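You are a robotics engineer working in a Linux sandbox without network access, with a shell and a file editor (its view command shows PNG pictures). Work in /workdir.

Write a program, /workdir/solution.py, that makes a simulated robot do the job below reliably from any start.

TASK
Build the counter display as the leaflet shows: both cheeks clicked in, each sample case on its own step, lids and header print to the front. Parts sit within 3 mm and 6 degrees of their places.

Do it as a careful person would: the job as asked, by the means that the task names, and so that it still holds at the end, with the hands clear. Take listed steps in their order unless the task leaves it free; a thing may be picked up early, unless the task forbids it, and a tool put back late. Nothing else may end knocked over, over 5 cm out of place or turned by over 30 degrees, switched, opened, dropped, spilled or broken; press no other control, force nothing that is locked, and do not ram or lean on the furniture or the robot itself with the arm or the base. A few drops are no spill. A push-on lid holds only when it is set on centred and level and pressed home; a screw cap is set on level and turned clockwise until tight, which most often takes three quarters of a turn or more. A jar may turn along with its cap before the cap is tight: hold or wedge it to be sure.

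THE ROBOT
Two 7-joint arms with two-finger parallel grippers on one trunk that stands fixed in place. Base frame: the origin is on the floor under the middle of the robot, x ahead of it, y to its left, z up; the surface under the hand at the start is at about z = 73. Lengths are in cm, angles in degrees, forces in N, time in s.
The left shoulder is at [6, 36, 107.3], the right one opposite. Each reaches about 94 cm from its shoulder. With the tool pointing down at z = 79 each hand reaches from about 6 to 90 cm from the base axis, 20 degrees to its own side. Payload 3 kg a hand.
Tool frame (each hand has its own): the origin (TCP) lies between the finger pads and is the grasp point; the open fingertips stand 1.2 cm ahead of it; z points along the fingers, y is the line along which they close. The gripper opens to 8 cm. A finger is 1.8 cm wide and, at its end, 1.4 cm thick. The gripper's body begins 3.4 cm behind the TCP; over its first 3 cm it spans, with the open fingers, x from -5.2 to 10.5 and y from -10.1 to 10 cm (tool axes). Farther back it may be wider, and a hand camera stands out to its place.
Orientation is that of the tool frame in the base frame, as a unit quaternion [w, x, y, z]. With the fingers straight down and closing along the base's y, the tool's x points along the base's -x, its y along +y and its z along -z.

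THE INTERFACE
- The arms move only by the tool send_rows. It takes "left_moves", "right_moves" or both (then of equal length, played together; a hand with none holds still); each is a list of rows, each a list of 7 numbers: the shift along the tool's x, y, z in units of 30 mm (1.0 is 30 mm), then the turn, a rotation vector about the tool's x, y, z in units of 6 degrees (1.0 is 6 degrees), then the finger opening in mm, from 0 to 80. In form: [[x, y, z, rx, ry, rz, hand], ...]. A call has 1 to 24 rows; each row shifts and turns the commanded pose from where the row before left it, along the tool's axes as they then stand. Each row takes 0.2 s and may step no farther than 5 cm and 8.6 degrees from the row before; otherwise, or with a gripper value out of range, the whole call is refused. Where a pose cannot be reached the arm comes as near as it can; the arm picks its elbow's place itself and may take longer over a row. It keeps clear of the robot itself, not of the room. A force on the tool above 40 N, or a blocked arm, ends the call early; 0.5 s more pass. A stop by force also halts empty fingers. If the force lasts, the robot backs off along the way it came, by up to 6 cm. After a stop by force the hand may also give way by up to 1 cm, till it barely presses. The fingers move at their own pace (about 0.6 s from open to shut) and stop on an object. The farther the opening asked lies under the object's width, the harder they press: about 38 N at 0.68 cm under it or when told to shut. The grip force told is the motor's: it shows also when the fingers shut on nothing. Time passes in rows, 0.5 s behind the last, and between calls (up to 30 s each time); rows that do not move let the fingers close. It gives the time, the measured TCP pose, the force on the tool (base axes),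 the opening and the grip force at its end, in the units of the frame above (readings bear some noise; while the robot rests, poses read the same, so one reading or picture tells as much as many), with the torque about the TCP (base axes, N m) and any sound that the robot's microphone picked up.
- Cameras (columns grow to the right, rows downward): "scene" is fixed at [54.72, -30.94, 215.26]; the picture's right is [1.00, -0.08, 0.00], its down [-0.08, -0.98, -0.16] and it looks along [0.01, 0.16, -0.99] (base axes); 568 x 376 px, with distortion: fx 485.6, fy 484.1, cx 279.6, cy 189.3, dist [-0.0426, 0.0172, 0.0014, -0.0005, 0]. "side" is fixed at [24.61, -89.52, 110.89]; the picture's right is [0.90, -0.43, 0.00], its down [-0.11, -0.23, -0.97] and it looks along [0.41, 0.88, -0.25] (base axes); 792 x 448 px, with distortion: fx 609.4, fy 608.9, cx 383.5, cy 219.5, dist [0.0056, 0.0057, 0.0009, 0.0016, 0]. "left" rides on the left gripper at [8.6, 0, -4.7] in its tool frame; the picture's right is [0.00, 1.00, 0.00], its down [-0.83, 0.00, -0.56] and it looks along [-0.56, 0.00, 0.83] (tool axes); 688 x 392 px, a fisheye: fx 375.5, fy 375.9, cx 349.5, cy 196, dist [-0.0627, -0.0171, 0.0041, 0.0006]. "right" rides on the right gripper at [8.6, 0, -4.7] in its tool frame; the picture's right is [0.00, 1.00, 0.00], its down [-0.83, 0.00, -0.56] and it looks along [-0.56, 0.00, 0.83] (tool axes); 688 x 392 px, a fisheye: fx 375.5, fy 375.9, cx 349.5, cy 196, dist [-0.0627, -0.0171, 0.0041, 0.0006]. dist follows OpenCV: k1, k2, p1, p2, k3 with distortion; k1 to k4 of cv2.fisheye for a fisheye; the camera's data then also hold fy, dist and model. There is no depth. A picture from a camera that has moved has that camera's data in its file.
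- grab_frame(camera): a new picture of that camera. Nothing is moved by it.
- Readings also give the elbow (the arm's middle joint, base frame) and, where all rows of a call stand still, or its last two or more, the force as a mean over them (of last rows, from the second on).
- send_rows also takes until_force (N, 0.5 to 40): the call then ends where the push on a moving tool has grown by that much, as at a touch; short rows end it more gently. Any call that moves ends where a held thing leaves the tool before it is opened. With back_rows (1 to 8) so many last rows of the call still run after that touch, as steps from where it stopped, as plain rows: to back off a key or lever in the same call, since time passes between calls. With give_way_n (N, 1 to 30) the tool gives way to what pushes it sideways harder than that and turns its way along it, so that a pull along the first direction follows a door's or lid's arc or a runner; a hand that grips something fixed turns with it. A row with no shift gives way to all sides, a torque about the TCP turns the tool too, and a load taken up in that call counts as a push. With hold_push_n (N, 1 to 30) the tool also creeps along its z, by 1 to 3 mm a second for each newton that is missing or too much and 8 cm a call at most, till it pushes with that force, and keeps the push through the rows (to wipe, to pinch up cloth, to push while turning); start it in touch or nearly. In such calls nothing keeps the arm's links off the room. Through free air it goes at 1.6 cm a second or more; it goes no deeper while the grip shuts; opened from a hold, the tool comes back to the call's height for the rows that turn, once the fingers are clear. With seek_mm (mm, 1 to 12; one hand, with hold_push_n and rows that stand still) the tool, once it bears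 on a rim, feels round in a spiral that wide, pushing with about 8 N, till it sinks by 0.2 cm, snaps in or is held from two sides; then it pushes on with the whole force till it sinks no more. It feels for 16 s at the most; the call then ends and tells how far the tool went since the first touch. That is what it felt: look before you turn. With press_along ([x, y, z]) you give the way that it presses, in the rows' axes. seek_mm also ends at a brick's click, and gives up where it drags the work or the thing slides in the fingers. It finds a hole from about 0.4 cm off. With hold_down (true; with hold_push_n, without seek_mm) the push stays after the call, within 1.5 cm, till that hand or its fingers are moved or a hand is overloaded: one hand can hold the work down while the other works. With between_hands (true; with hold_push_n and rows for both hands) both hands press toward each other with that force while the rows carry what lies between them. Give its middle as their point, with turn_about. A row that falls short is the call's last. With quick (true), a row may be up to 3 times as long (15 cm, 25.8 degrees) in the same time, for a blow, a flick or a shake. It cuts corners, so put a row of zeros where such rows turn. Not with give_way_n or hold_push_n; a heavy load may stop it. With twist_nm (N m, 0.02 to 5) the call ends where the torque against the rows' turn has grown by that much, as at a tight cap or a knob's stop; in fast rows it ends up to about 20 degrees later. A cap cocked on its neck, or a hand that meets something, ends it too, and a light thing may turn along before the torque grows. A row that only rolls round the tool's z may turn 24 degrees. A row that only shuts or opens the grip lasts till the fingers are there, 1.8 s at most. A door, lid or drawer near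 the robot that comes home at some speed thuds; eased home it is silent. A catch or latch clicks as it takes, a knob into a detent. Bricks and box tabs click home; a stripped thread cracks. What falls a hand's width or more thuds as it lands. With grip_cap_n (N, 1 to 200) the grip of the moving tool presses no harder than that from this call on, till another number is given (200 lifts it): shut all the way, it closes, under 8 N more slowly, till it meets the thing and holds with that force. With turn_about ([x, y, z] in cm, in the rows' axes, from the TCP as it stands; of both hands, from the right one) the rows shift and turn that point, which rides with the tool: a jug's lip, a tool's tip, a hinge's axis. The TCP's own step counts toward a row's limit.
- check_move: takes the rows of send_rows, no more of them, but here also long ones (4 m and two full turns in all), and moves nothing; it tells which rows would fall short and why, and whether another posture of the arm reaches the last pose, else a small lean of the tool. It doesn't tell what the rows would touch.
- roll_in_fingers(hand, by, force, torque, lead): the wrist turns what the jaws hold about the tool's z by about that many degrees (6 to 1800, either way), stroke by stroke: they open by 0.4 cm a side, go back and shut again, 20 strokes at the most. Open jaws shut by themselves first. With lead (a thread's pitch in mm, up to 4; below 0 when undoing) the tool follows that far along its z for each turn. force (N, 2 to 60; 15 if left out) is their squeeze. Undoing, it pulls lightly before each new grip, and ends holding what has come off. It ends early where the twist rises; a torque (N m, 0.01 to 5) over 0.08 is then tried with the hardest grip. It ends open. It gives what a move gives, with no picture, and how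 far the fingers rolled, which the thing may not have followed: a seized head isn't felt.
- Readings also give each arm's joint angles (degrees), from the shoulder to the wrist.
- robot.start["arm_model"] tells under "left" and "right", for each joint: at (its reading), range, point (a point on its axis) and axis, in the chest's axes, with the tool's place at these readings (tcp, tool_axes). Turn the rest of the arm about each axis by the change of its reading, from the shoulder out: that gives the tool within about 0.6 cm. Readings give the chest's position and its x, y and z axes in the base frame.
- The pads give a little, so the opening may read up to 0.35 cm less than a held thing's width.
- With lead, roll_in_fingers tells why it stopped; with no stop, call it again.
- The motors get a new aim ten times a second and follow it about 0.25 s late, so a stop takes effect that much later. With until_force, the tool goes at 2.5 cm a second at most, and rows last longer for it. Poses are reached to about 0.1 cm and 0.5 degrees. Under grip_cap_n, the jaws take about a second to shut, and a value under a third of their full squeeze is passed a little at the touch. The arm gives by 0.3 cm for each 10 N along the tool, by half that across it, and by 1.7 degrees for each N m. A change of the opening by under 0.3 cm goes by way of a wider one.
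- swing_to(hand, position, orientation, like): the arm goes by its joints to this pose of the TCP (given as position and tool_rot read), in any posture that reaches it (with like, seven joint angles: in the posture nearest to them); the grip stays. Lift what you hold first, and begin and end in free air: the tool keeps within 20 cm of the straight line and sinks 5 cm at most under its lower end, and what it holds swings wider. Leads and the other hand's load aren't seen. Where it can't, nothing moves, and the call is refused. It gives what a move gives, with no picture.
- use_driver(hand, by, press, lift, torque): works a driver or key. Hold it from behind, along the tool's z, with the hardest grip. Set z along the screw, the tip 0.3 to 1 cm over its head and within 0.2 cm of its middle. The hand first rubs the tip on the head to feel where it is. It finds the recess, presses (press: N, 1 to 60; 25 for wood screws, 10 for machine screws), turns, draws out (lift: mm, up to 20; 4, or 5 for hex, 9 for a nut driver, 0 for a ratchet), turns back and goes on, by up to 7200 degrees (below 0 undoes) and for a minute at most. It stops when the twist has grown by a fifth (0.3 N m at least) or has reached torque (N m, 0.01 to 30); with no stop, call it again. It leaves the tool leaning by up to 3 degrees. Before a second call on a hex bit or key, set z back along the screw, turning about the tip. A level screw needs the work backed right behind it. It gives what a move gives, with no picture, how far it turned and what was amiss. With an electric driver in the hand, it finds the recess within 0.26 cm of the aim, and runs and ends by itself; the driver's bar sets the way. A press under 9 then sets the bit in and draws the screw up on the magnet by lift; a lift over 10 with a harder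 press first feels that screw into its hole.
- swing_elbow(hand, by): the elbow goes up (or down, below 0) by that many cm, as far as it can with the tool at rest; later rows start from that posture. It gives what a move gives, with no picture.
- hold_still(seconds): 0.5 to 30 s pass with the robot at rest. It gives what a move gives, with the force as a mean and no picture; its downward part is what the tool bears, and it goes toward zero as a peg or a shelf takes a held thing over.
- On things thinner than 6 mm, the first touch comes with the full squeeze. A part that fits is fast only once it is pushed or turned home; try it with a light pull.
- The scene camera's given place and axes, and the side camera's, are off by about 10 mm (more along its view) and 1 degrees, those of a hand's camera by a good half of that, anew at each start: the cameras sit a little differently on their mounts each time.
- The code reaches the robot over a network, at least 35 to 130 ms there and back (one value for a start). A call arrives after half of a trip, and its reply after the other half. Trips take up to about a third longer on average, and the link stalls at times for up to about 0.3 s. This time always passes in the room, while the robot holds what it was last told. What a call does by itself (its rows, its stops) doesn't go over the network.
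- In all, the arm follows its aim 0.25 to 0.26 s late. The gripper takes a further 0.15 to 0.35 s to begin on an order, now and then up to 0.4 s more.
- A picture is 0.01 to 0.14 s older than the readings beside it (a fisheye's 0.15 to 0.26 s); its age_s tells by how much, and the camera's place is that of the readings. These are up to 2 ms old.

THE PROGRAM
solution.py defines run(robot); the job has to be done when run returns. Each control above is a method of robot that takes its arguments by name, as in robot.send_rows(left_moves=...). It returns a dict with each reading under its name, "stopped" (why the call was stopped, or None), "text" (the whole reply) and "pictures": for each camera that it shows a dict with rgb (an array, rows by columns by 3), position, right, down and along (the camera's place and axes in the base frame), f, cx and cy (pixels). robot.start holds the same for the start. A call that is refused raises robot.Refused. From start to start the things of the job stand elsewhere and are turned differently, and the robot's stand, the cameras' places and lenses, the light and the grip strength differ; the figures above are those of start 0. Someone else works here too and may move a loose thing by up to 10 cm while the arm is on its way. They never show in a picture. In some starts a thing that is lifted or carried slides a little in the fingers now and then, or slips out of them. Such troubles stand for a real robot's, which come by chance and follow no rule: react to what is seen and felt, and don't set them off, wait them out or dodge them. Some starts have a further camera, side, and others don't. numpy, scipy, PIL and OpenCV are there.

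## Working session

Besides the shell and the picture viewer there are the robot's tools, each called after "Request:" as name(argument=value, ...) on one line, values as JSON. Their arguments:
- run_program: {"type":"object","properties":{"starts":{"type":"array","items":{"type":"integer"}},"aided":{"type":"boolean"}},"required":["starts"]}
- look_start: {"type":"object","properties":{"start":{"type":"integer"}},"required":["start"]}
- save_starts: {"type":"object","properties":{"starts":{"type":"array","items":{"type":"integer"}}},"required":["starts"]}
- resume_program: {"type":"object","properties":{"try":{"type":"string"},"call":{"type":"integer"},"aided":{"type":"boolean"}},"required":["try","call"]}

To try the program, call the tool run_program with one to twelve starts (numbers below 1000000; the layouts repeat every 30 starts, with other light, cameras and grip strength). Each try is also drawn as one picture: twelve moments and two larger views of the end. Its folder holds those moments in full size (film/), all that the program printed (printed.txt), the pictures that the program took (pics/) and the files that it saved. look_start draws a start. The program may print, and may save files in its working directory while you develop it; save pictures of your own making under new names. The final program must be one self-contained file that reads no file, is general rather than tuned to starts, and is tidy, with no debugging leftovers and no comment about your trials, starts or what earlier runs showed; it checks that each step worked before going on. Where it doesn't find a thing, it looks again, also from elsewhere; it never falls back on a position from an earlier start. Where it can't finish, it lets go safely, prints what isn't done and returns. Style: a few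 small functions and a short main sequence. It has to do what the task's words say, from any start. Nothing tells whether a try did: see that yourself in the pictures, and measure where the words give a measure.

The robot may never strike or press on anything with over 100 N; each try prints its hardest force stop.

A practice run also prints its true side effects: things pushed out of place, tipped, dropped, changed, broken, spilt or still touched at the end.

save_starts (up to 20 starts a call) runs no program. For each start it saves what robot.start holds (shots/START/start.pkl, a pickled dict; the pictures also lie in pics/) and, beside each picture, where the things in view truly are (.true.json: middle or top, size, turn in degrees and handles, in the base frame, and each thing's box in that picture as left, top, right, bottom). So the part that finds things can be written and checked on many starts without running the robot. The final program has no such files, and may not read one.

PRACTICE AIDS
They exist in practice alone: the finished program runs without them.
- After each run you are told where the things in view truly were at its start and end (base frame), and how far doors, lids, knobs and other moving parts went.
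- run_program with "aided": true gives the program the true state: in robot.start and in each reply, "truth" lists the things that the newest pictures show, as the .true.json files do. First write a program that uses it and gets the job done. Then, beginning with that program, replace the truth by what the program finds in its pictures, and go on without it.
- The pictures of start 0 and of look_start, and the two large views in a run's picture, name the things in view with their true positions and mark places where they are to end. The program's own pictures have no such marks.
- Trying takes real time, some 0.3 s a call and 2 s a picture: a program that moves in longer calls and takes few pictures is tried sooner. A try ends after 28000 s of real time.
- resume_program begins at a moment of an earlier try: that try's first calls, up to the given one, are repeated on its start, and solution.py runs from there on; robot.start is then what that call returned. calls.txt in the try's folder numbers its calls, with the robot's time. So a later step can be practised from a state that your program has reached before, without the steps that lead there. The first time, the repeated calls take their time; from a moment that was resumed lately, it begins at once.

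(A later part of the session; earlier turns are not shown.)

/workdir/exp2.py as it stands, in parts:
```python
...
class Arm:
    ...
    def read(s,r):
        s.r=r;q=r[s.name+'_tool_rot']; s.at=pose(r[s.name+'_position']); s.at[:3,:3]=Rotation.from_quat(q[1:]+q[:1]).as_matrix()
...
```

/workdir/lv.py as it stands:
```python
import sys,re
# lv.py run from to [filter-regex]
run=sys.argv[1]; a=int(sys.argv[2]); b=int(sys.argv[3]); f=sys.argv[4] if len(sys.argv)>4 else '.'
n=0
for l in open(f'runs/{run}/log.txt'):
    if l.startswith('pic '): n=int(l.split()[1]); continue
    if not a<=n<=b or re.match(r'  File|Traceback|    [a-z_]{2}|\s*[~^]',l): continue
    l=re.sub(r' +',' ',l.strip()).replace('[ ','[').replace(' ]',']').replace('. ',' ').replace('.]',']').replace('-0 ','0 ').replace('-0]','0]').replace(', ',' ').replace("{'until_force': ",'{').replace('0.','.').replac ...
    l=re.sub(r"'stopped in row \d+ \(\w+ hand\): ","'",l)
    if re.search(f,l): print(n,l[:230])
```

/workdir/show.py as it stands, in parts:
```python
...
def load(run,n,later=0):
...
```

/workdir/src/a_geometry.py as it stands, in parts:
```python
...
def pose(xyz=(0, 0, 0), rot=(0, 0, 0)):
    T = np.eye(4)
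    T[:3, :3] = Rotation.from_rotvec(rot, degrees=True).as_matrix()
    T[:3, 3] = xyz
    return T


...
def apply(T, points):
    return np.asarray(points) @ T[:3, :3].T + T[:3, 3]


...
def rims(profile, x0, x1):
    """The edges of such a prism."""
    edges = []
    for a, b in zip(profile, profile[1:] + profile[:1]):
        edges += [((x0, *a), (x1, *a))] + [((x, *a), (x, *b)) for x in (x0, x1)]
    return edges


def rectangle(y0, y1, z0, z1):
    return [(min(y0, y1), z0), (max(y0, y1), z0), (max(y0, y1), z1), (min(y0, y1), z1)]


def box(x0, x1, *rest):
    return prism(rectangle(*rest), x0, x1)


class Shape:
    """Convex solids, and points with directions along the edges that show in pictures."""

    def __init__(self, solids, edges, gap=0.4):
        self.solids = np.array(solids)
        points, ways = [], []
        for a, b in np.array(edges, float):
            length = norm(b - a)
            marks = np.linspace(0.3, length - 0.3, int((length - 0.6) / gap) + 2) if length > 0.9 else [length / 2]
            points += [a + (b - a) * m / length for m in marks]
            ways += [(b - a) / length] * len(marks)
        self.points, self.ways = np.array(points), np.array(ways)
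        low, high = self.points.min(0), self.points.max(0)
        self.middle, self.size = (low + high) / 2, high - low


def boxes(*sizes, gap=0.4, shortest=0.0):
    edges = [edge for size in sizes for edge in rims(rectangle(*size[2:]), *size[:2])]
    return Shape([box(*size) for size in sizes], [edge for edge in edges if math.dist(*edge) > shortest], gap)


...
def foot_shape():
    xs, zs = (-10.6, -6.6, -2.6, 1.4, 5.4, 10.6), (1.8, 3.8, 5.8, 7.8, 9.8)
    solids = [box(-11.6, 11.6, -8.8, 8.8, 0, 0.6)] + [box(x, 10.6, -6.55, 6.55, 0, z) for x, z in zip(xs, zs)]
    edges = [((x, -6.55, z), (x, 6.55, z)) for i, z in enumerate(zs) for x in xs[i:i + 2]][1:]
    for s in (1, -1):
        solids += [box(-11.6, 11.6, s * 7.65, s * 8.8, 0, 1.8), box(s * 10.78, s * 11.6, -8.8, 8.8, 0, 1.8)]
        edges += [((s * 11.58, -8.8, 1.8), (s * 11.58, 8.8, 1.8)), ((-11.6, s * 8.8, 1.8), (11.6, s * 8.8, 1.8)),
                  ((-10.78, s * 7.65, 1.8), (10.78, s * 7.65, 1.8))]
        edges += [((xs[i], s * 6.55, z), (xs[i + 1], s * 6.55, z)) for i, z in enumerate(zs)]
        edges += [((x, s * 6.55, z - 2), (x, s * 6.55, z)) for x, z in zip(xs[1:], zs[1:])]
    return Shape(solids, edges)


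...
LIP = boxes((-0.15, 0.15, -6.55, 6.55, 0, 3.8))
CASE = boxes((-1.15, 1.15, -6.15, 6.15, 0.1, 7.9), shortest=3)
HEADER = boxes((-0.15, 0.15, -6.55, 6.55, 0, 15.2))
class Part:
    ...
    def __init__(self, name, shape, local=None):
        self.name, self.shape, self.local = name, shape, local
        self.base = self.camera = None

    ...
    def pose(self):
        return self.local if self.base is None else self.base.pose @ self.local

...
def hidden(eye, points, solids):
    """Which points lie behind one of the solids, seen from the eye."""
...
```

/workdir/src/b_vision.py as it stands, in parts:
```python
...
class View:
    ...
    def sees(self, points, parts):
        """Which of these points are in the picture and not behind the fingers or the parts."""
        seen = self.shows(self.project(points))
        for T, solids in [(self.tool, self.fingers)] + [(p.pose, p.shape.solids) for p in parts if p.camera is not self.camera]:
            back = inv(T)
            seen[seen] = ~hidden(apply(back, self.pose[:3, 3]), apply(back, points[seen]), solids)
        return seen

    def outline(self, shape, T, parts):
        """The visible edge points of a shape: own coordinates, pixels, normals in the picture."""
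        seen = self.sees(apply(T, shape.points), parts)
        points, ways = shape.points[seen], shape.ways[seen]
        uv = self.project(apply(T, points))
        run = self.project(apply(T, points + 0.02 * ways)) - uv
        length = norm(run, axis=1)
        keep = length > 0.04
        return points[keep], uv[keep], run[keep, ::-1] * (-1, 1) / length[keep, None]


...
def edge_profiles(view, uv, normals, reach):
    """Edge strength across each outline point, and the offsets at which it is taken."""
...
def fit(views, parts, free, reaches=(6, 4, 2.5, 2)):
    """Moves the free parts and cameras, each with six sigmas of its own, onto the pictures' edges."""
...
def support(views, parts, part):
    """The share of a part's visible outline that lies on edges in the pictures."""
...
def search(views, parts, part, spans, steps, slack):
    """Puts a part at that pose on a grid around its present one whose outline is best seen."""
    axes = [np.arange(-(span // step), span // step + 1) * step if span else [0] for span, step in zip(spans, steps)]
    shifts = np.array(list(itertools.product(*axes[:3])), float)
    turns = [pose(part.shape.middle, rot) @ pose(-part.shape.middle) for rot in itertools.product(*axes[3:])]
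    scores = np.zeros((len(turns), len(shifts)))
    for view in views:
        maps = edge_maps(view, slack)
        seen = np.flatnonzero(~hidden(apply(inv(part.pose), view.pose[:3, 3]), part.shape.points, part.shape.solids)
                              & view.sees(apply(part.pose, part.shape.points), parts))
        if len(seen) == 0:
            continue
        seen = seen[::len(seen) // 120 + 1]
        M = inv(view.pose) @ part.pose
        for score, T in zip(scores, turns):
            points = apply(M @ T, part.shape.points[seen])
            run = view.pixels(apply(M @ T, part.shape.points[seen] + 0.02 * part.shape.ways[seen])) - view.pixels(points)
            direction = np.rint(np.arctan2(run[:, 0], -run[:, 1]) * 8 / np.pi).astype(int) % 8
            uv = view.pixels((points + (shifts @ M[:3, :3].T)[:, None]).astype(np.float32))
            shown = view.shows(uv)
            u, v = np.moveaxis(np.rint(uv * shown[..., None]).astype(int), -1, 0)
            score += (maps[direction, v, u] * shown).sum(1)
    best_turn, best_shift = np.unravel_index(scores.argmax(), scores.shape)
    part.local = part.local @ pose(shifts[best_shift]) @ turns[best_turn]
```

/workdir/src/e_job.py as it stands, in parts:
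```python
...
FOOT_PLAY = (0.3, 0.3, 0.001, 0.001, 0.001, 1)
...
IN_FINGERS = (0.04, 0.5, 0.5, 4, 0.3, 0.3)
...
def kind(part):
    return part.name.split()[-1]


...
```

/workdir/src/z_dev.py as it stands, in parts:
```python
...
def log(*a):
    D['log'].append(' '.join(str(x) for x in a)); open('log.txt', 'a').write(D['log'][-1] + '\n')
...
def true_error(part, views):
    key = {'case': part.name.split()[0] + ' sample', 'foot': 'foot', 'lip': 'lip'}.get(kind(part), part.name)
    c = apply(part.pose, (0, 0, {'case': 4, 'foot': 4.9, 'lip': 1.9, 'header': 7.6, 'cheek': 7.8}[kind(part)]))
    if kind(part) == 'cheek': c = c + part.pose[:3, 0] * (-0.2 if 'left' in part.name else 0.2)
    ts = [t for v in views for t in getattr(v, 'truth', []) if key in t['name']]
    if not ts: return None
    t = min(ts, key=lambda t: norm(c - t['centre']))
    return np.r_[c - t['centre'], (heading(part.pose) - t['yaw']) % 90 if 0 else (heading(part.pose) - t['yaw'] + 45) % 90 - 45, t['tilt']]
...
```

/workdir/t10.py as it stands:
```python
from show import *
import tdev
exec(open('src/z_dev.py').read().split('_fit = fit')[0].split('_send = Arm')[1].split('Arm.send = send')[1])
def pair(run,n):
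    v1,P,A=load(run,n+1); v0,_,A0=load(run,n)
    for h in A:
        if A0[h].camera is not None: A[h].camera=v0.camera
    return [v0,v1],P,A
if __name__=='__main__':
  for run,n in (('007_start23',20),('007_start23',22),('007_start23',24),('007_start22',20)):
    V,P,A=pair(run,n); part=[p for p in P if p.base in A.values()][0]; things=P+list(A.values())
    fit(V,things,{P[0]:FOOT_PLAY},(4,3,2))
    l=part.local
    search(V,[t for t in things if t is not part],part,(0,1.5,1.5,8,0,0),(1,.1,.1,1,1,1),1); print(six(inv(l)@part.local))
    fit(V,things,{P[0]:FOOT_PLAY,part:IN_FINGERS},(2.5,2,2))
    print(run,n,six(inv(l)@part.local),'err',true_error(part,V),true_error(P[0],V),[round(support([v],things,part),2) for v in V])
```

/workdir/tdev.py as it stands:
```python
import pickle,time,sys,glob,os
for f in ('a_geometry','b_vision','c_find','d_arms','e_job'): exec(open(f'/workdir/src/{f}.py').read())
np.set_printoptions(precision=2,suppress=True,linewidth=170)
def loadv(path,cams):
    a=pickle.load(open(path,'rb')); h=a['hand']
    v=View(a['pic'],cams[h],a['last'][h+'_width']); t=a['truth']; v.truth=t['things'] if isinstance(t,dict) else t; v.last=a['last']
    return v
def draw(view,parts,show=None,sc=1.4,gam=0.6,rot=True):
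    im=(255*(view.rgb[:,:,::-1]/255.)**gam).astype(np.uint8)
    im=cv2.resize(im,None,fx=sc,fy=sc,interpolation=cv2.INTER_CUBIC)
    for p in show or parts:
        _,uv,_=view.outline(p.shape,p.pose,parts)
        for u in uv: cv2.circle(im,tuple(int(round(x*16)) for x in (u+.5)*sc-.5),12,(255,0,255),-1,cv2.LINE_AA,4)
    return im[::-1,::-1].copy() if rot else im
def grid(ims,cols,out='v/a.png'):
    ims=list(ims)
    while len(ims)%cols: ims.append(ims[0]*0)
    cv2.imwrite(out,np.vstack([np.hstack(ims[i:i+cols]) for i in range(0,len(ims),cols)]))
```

View /workdir/v/a.png

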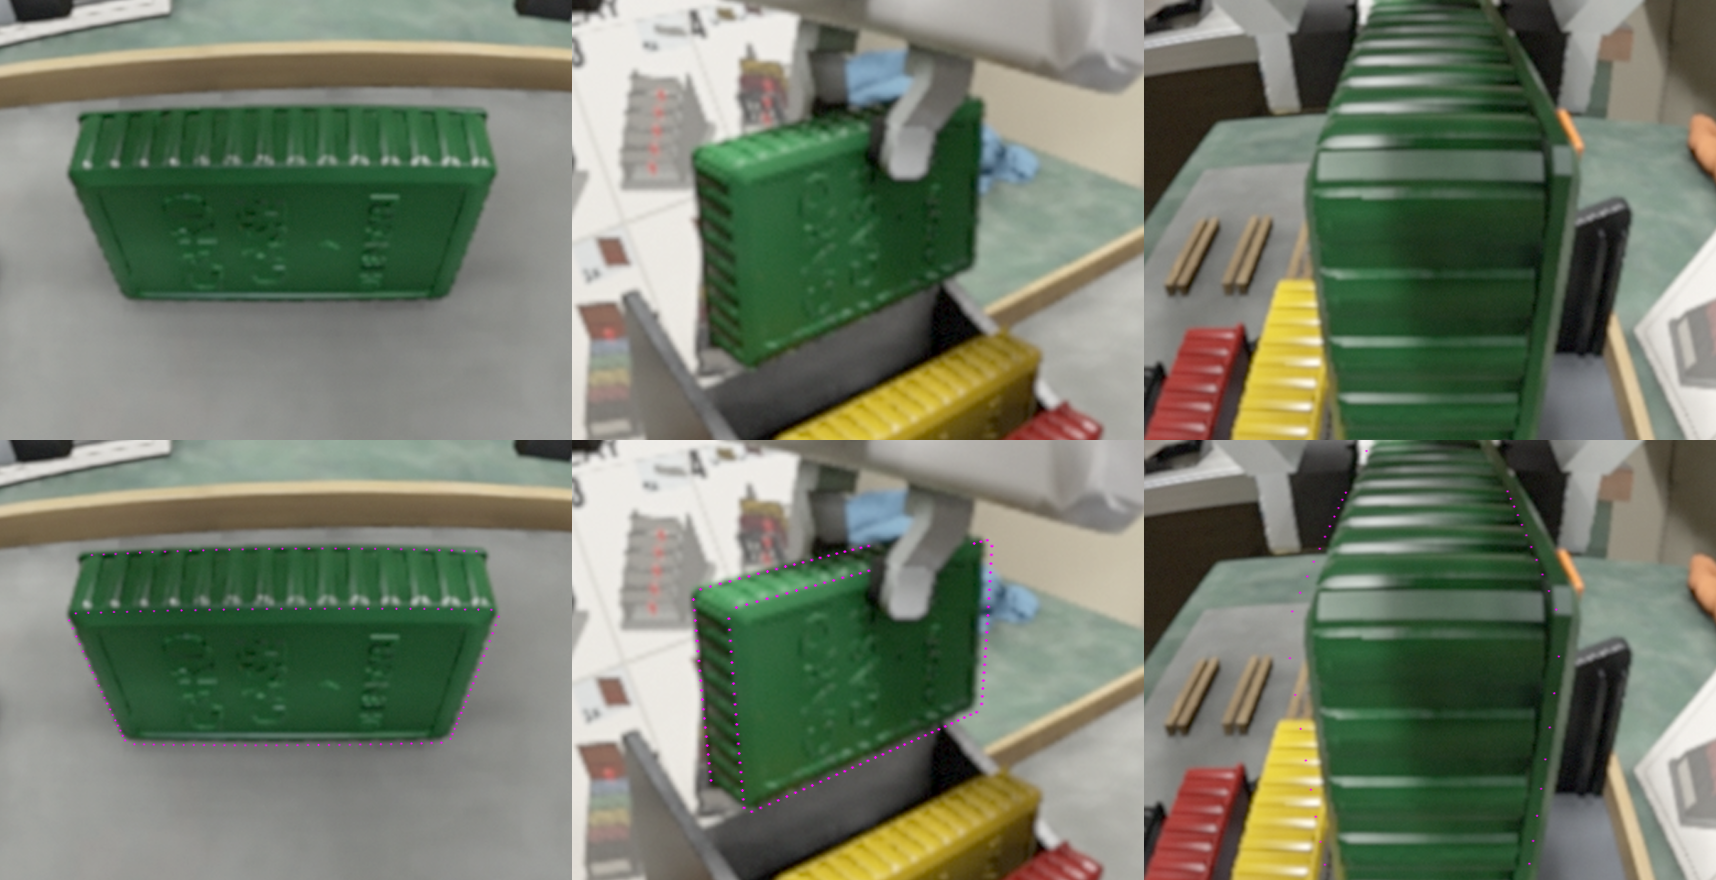

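```bash
cd /workdir && python lv.py 008_start28 18 30 'fit gauge.*cheek|search' | cut -c1-150; python lv.py 008_start1 18 30 'fit gauge.*cheek|search' | cut -c1-150; grep '^pic' runs/008_start28/log.txt | sed -n '10,36p' | awk '{printf "%s:%s:%s ", $2,substr($3,1,1),$4}'; python t11.py 3 2.2 008_start28:20p:left:200:154 008_start28:21p:left:250:192 008_start28:83p:header:200:154 008_start28:20:left:200:154 008_start28:21:left:250:192 008_start28:13:header:200:154
```

```text
18 search blue case moved [0 0 0 0 0 -1.5]
18 search green case moved [.15 .25 0 0 0 1.5]
18 search yellow case moved [.15 0 0 0 0 -1.5]
18 search red case moved [.3 0 0 0 0 1.5]
18 search black case moved [-.6 0 0 0 0 -7.5]
18 search black case moved [.9 -.75 0 0 0 1.5]
21 search left cheek moved [0 .04 0 1 0 0]
21 fit gauge left cheek [20 21] moved [0 .14 0 -.39 .11 -.03] err [0 .02 -.02 -.04 0] sup [.72 .87]
26 search right cheek moved [0 -.04 0 -1 0 0]
26 fit gauge right cheek [25 26] moved [-.01 -.14 .05 .55 .08 .09] err [.08 -.02 .01 .17 0] sup [.76 .66]
18 search blue case moved [0 0 0 0 0 -1.5]
18 search green case moved [.15 .25 0 0 0 1.5]
18 search yellow case moved [.15 0 0 0 0 3]
18 search red case moved [.15 0 0 0 0 1.5]
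18 search black case moved [.6 -.75 0 0 0 -4.5]
18 search black case moved [-.9 0 0 0 0 -9]
18 search black case moved [.3 .5 0 0 0 -9]
21 search left cheek moved [0 .3 -.2 0 0 0]
21 fit gauge left cheek [20 21] moved [.01 -.13 .11 .5 .05 .01] err [.09 .04 -.05 .1 0] sup [.58 .34]
23 search left cheek moved [0 .24 -.1 1 0 0]
23 fit gauge left cheek [22 23] moved [.01 -.14 .08 -.03 .06 -.03] err [.15 0 -.02 .26 1] sup [.64 .71]
28 search right cheek moved [0 -.44 .1 -1 0 0]
28 fit gauge right cheek [27 28] moved [0 .02 -.07 .86 -.06 -.03] err [.29 -.03 .19 .12 0] sup [.72 .05]
30 search right cheek moved [0 .4 -.2 0 0 0]
30 fit gauge right cheek [29 30] moved [0 -.05 .04 .68 .05 0] err [.1 0 .01 .1 0] sup [.85 .14]
10:r:survey_foot 11:r:survey_foot 12:r:survey_foot 13:l:survey_plates 14:l:survey_plates 15:l:survey_plates 16:r:survey_cases 17:r:survey_cases 18:r:survey_cases 19:l:pick 20:r:insert/gauge 21:l:insert/gauge 22:r:check_place 23:l:check_place 24:r:pick 25:l:insert/gauge 26:r:insert/gauge 27:l:check_place 28:r:check_place 29:l:slide_header/pick 30:l:pick 31:r:insert/gauge 32:l:insert/gauge 33:r:check_place 34:l:check_place 35:l:pick 36:r:insert/gauge Traceback (most recent call last):
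  File "/workdir/t11.py", line 14, in <module>
    v,P,A=load(run,int(n.rstrip('p'))); c=[p for p in P if key in p.name]; p=([q for q in c if q.base in A.values()] or c)[0]
                                                                             ~~~~~~~~~~~~~~~~~~~~~~~~~~~~~~~~~~~~~~~~~~~~~^^^
IndexError: list index out of range
```

View /workdir/v/a.png

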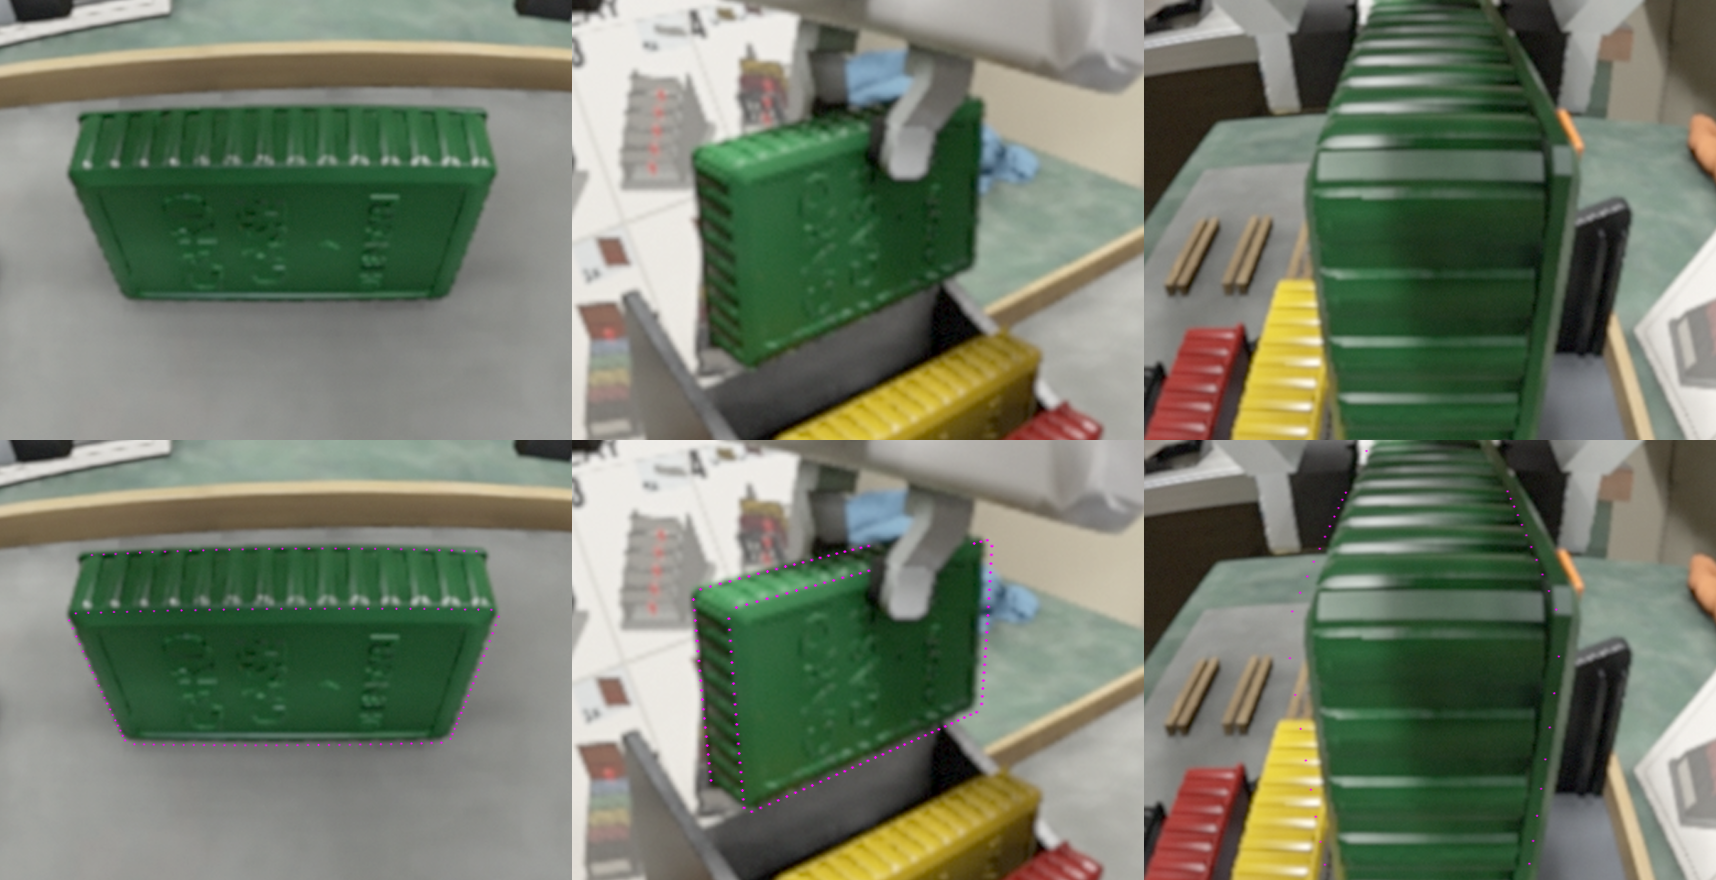

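```bash
cd /workdir && python t11.py 3 2.0 008_start1:27p:right:200:154 008_start1:28p:right:250:192 008_start28:35p:header:200:154 008_start1:27:right:200:154 008_start1:28:right:250:192 008_start28:16:header:130:100
```

```text
(no output)
```

View /workdir/v/a.png

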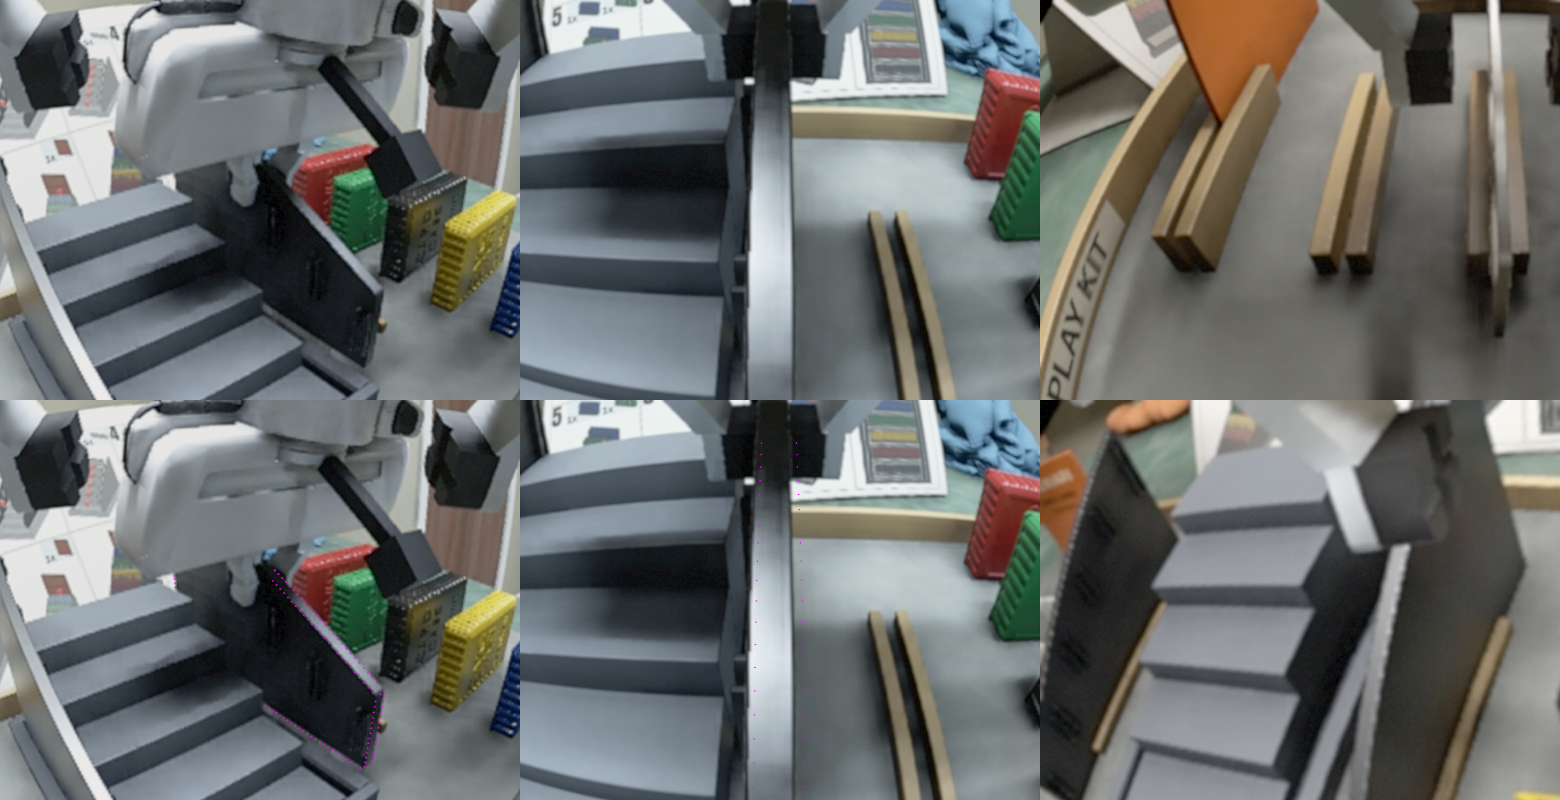

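```bash
cd /workdir && cat > t12.py <<'E'
from show import *
from scipy.spatial import ConvexHull
data=[]
for run in ('008_start28','008_start22','008_start1'):
    N=len(glob.glob(f'runs/{run}/p*.pkl'))
    for n in list(range(16,19))+list(range(55,N+1)):
        if n>N: continue
        v,P,A=load(run,n)
        ts=[t for t in v.truth if 'sample' in t['name'] and t['tilt']==0]
        for t in ts:
            T=pose(np.array(t['centre'])-(0,0,4),(0,0,t['yaw']+90))
            d=norm(apply(T,(0,0,4))-v.pose[:3,3])
            if 14<d<33 and 'black' not in t['name']:
                others=[p for p in P if p.name!=t['name'].replace(' sample','')]+[a for a in A.values() if a.camera is None]
                data.append((v,T,others))
print(len(data))
def loops(q):
    L=[[(x,s*a,4+u*b) for s,u in ((-1,-1),(1,-1),(1,1),(-1,1))] for x,a,b in np.reshape(q,(-1,3))]
    eq=ConvexHull(np.reshape(L,(-1,3))).equations*(1,1,1,-1)
    return Shape([eq],[(l[i],l[i-1]) for l in L for i in range(4)],0.8)
def score(q):
    S=loops(q); tot=cnt=0
    for v,T,others in data:
        eye=apply(inv(T),v.pose[:3,3])
        k=~hidden(eye,S.points,S.solids)&~hidden(2*S.points-eye,S.points,S.solids)
        S2=type('s',(),dict(points=S.points[k],ways=S.ways[k]))
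        _,uv,nr=v.outline(S2,T,others)
        if len(uv)==0: continue
        st,of=edge_profiles(v,uv,nr,0.5); tot+=np.sqrt(st[:,1]).sum(); cnt+=len(uv)
    return tot/cnt
q=np.array([1.2,6.2,4,-.8,6.2,3.95,-1.2,5.85,3.6]); best=score(q); print(best,score([1.15,6.15,3.9,-1.15,6.15,3.9]))
for st in (.1,.05,.05):
    for i in range(9):
        for s in (st,-st):
            while True:
                r=q.copy(); r[i]+=s; c=score(r)
                if c>best: q,best=r,c
                else: break
    print(q,best,flush=True)
E
time python t12.py; python show.py 008_start28 2 1.2 13p 15p
```

```text
107
3.3837638 3.1029296
[ 1.2   6.2   4.1  -1.    6.1   4.05 -1.2   5.75  3.7 ] 3.5405428
[ 1.2   6.15  4.05 -1.    6.15  4.05 -1.2   5.7   3.7 ] 3.56842
[ 1.2   6.15  4.05 -1.    6.15  4.05 -1.2   5.7   3.7 ] 3.56842
real	0m21.848s
user	0m21.762s
sys	0m0.216s
```

View /workdir/v/a.png

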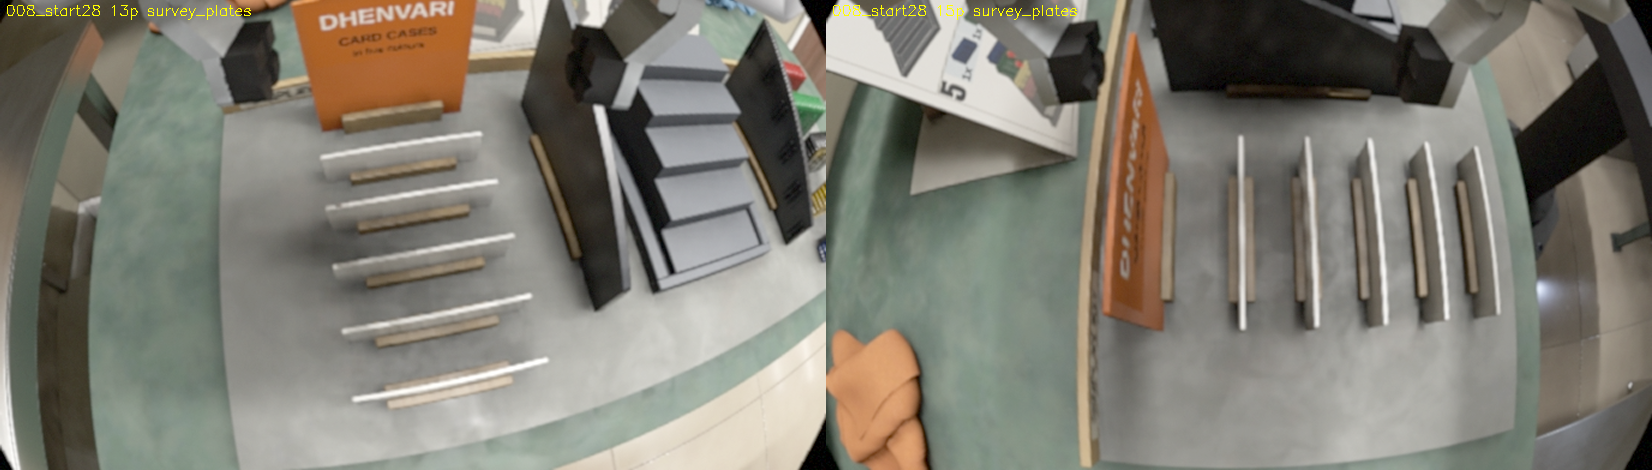

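```bash
cd /workdir && python - <<'E'
import re
s=open('src/a_geometry.py').read()
s=s.replace('''CASE = boxes((-1.15, 1.15, -6.15, 6.15, 0.1, 7.9), shortest=3)''','''CASE = boxes((-1.0, 1.2, -6.17, 6.17, 0, 8))           # without the low, bevelled lid''')
s=s.replace('''def boxes(*sizes, gap=0.4, shortest=0.0):
    edges = [edge for size in sizes for edge in rims(rectangle(*size[2:]), *size[:2])]
    return Shape([box(*size) for size in sizes], [edge for edge in edges if math.dist(*edge) > shortest], gap)''','''def boxes(*sizes, gap=0.4):
    edges = [edge for size in sizes for edge in rims(rectangle(*size[2:]), *size[:2])]
    return Shape([box(*size) for size in sizes], edges, gap)''')
s=s.replace('''        self.middle, self.size = (low + high) / 2, high - low
''','''        self.middle, self.size = (low + high) / 2, high - low

    def showing(self, eye):
        """Which edge points stand out, seen from the eye: the silhouette, or all that face the eye."""
        shown = ~hidden(eye, self.points, self.solids)
        return shown if self.creased else shown & ~hidden(2 * self.points - eye, self.points, self.solids)
''')
s=s.replace('''    def __init__(self, solids, edges, gap=0.4):
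        self.solids = np.array(solids)''','''    def __init__(self, solids, edges, gap=0.4, creased=False):
        self.solids, self.creased = np.array(solids), creased''')
s=s.replace("    return Shape(solids, edges)\n","    return Shape(solids, edges, creased=True)\n")
open('src/a_geometry.py','w').write(s)
s=open('src/b_vision.py').read()
s=s.replace('''        seen = self.sees(apply(T, shape.points), parts)
        points, ways''','''        seen = self.sees(apply(T, shape.points), parts) & shape.showing(apply(inv(T), self.pose[:3, 3]))
        points, ways''')
s=s.replace('''        seen = np.flatnonzero(~hidden(apply(inv(part.pose), view.pose[:3, 3]), part.shape.points, part.shape.solids)
                              & view.sees(apply(part.pose, part.shape.points), parts))''','''        seen = np.flatnonzero(part.shape.showing(apply(inv(part.pose), view.pose[:3, 3]))
                              & view.sees(apply(part.pose, part.shape.points), parts))''')
open('src/b_vision.py','w').write(s)
E
cat > t13.py <<'E'
from t10 import *
from multiprocessing import Pool
def one(a):
    run,n,creased=a
    V,P,A=pair(run,n); part=[p for p in P if p.base in A.values()][0]; things=P+list(A.values())
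    part.shape.creased=creased
    fit(V,things,{P[0]:FOOT_PLAY},(4,3,2)); fe=true_error(P[0],V)
    l=part.local; e0=true_error(part,V); O=V[:1]
    if e0 is None or fe is None: return None
    fit(O,things,{part:IN_FINGERS},(4,2.5,2)); e1=true_error(part,V); s1=support(O,things,part)
    part.local=l
    search(O,[t for t in things if t is not part],part,(0,1.5,3,9,0,0),(1,.1,.1,1.5,1,1),1)
    fit(O,things,{part:IN_FINGERS},(2.5,2,2)); e2=true_error(part,V); s2=support(O,things,part)
    return kind(part),run[4:],n,fe[:2],e0[:3],e1[:3],s1,e2[:3],s2
if __name__=='__main__':
    jobs=[]
    for d in sorted(glob.glob('runs/008*')):
        L=[l.split() for l in open(d+'/log.txt') if l.startswith('pic ') and 'gauge' in l]
        jobs+=[(d[5:],int(l[1])) for l in L[::2] if os.path.exists(f'{d}/p{int(l[1])+1:03d}.pkl')]
    for creased in (False,True):
        R=[r for r in Pool(8).map(one,[j+(creased,) for j in jobs]) if r]
        for k in ('cheek','lip','case'):
            Q=[r for r in R if r[0]==k]
            for nm,i in (('prior',4),('fit',5),('search',7)):
                E=np.array([r[i] for r in Q]); print(creased,k,len(Q),nm,'med',np.median(E,0),'p80',np.percentile(abs(E),80,axis=0),'max',abs(E).max(0), 'sup' if i>4 else '', np.percentile([r[i+1] for r in Q],[5,50]) if i>4 else '')
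        if not creased:
            for r in R:
                if abs(r[5]).max()>.22 or abs(r[7]).max()>.22: print(*[np.round(x,2) if not isinstance(x,str) else x for x in r])
E
nproc; time OMP_NUM_THREADS=1 OPENBLAS_NUM_THREADS=1 python t13.py
```

```text
2
False cheek 25 prior med [ 0.1  -0.    0.04] p80 [0.29 0.06 0.16] max [0.45 0.18 2.3 ]  
False cheek 25 fit med [ 0.08 -0.    0.04] p80 [0.37 0.06 0.17] max [0.43 0.18 2.35] sup [0.47 0.73]
False cheek 25 search med [ 0.04 -0.   -0.01] p80 [0.26 0.06 0.68] max [0.76 0.18 1.35] sup [0.49 0.72]
False lip 24 prior med [-0.01  0.02 -0.  ] p80 [0.04 0.17 0.06] max [0.05 0.27 0.13]  
False lip 24 fit med [-0.01  0.07  0.03] p80 [0.04 0.12 0.07] max [0.05 0.14 0.1 ] sup [0.74 0.81]
False lip 24 search med [-0.01  0.07  0.03] p80 [0.04 0.12 0.07] max [0.05 0.15 0.1 ] sup [0.74 0.8 ]
False case 5 prior med [ 0.02 -0.26  0.1 ] p80 [0.03 0.4  0.19] max [0.03 0.4  0.43]  
False case 5 fit med [0.01 0.04 0.09] p80 [0.02 0.25 0.26] max [0.03 0.31 0.29] sup [0.52 0.62]
False case 5 search med [0.01 0.06 0.13] p80 [0.03 0.13 0.35] max [0.04 0.13 0.38] sup [0.64 0.66]
cheek start0 25 [-0.03  0.08] [0.28 0.18 2.3 ] [0.21 0.18 2.35] 0.31 [-0.22  0.18  1.35] 0.63
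cheek start0 27 [-0.1  -0.48] [0.26 0.15 0.84] [-0.09  0.15  0.81] 0.49 [-0.23  0.16 -0.44] 0.5
cheek start1 29 [0.01 0.01] [ 0.35 -0.01  0.16] [ 0.42 -0.01  0.16] 0.79 [ 0.53 -0.   -0.67] 0.83
cheek start14 24 [-0.01  0.02] [ 0.23 -0.02  0.17] [ 0.39 -0.02  0.21] 0.69 [-0.76 -0.03 -0.24] 0.49
cheek start14 29 [0.02 0.03] [-0.07 -0.01  0.1 ] [ 0.1  -0.    0.07] 0.81 [ 0.38 -0.01  0.18] 0.73
cheek start14 31 [0.03 0.09] [0.39 0.   0.11] [0.43 0.   0.13] 0.67 [ 0.02  0.   -0.94] 0.58
cheek start14 33 [-0.02  0.03] [ 0.01 -0.08 -0.17] [ 0.06 -0.08 -0.13] 0.68 [ 0.5  -0.09 -0.87] 0.57
cheek start22 22 [-0.04  0.01] [-0.45  0.05 -0.29] [-0.37  0.05 -0.24] 0.46 [ 0.12  0.05 -0.01] 0.67
cheek start23 22 [-0.19  0.02] [0.41 0.02 0.16] [0.39 0.02 0.19] 0.63 [-0.64  0.03 -0.19] 0.47
cheek start23 29 [-0.05  0.02] [ 0.09 -0.04 -0.03] [ 0.12 -0.04 -0.09] 0.8 [ 0.06 -0.05 -0.91] 0.65
cheek start23 31 [-0.06  0.03] [ 0.35 -0.07  0.16] [ 0.37 -0.07  0.13] 0.78 [-0.11 -0.07 -0.75] 0.51
case start28 59 [-0.03  0.08] [ 0.02 -0.26 -0.43] [ 0.01  0.07 -0.29] 0.52 [0.   0.06 0.34] 0.67
case start28 65 [-0.06  0.07] [ 0.01 -0.2   0.13] [0.01 0.1  0.25] 0.76 [0.01 0.13 0.13] 0.63
case start28 71 [-0.08  0.05] [-0.02 -0.18  0.05] [-0.02  0.04  0.09] 0.68 [-0.03  0.06  0.38] 0.66
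case start28 77 [-0.05  0.01] [ 0.02 -0.4   0.1 ] [ 0.02 -0.24  0.17] 0.53 [0.03 0.13 0.1 ] 0.66
case start28 83 [-0.06  0.02] [ 0.03 -0.4   0.13] [ 0.03 -0.31  0.04] 0.62 [0.04 0.02 0.06] 0.7
True cheek 25 prior med [ 0.1  -0.    0.04] p80 [0.29 0.06 0.16] max [0.45 0.18 2.3 ]  
True cheek 25 fit med [0.09 0.   0.02] p80 [0.33 0.07 0.16] max [0.45 0.18 2.32] sup [0.51 0.74]
True cheek 25 search med [ 0.07  0.   -0.01] p80 [0.12 0.06 0.09] max [0.43 0.17 0.34] sup [0.59 0.75]
True lip 24 prior med [-0.01  0.02 -0.  ] p80 [0.04 0.17 0.06] max [0.05 0.27 0.13]  
True lip 24 fit med [-0.01  0.03  0.03] p80 [0.04 0.11 0.07] max [0.05 0.16 0.1 ] sup [0.66 0.75]
True lip 24 search med [-0.01  0.01  0.04] p80 [0.04 0.11 0.07] max [0.05 0.16 0.1 ] sup [0.66 0.73]
True case 5 prior med [ 0.02 -0.26  0.1 ] p80 [0.03 0.4  0.19] max [0.03 0.4  0.43]  
True case 5 fit med [0.01 0.04 0.15] p80 [0.02 0.22 0.19] max [0.03 0.24 0.26] sup [0.55 0.59]
True case 5 search med [0.01 0.07 0.17] p80 [0.03 0.09 0.24] max [0.04 0.13 0.44] sup [0.5  0.61]
real	0m37.269s
user	1m9.332s
sys	0m2.901s
```

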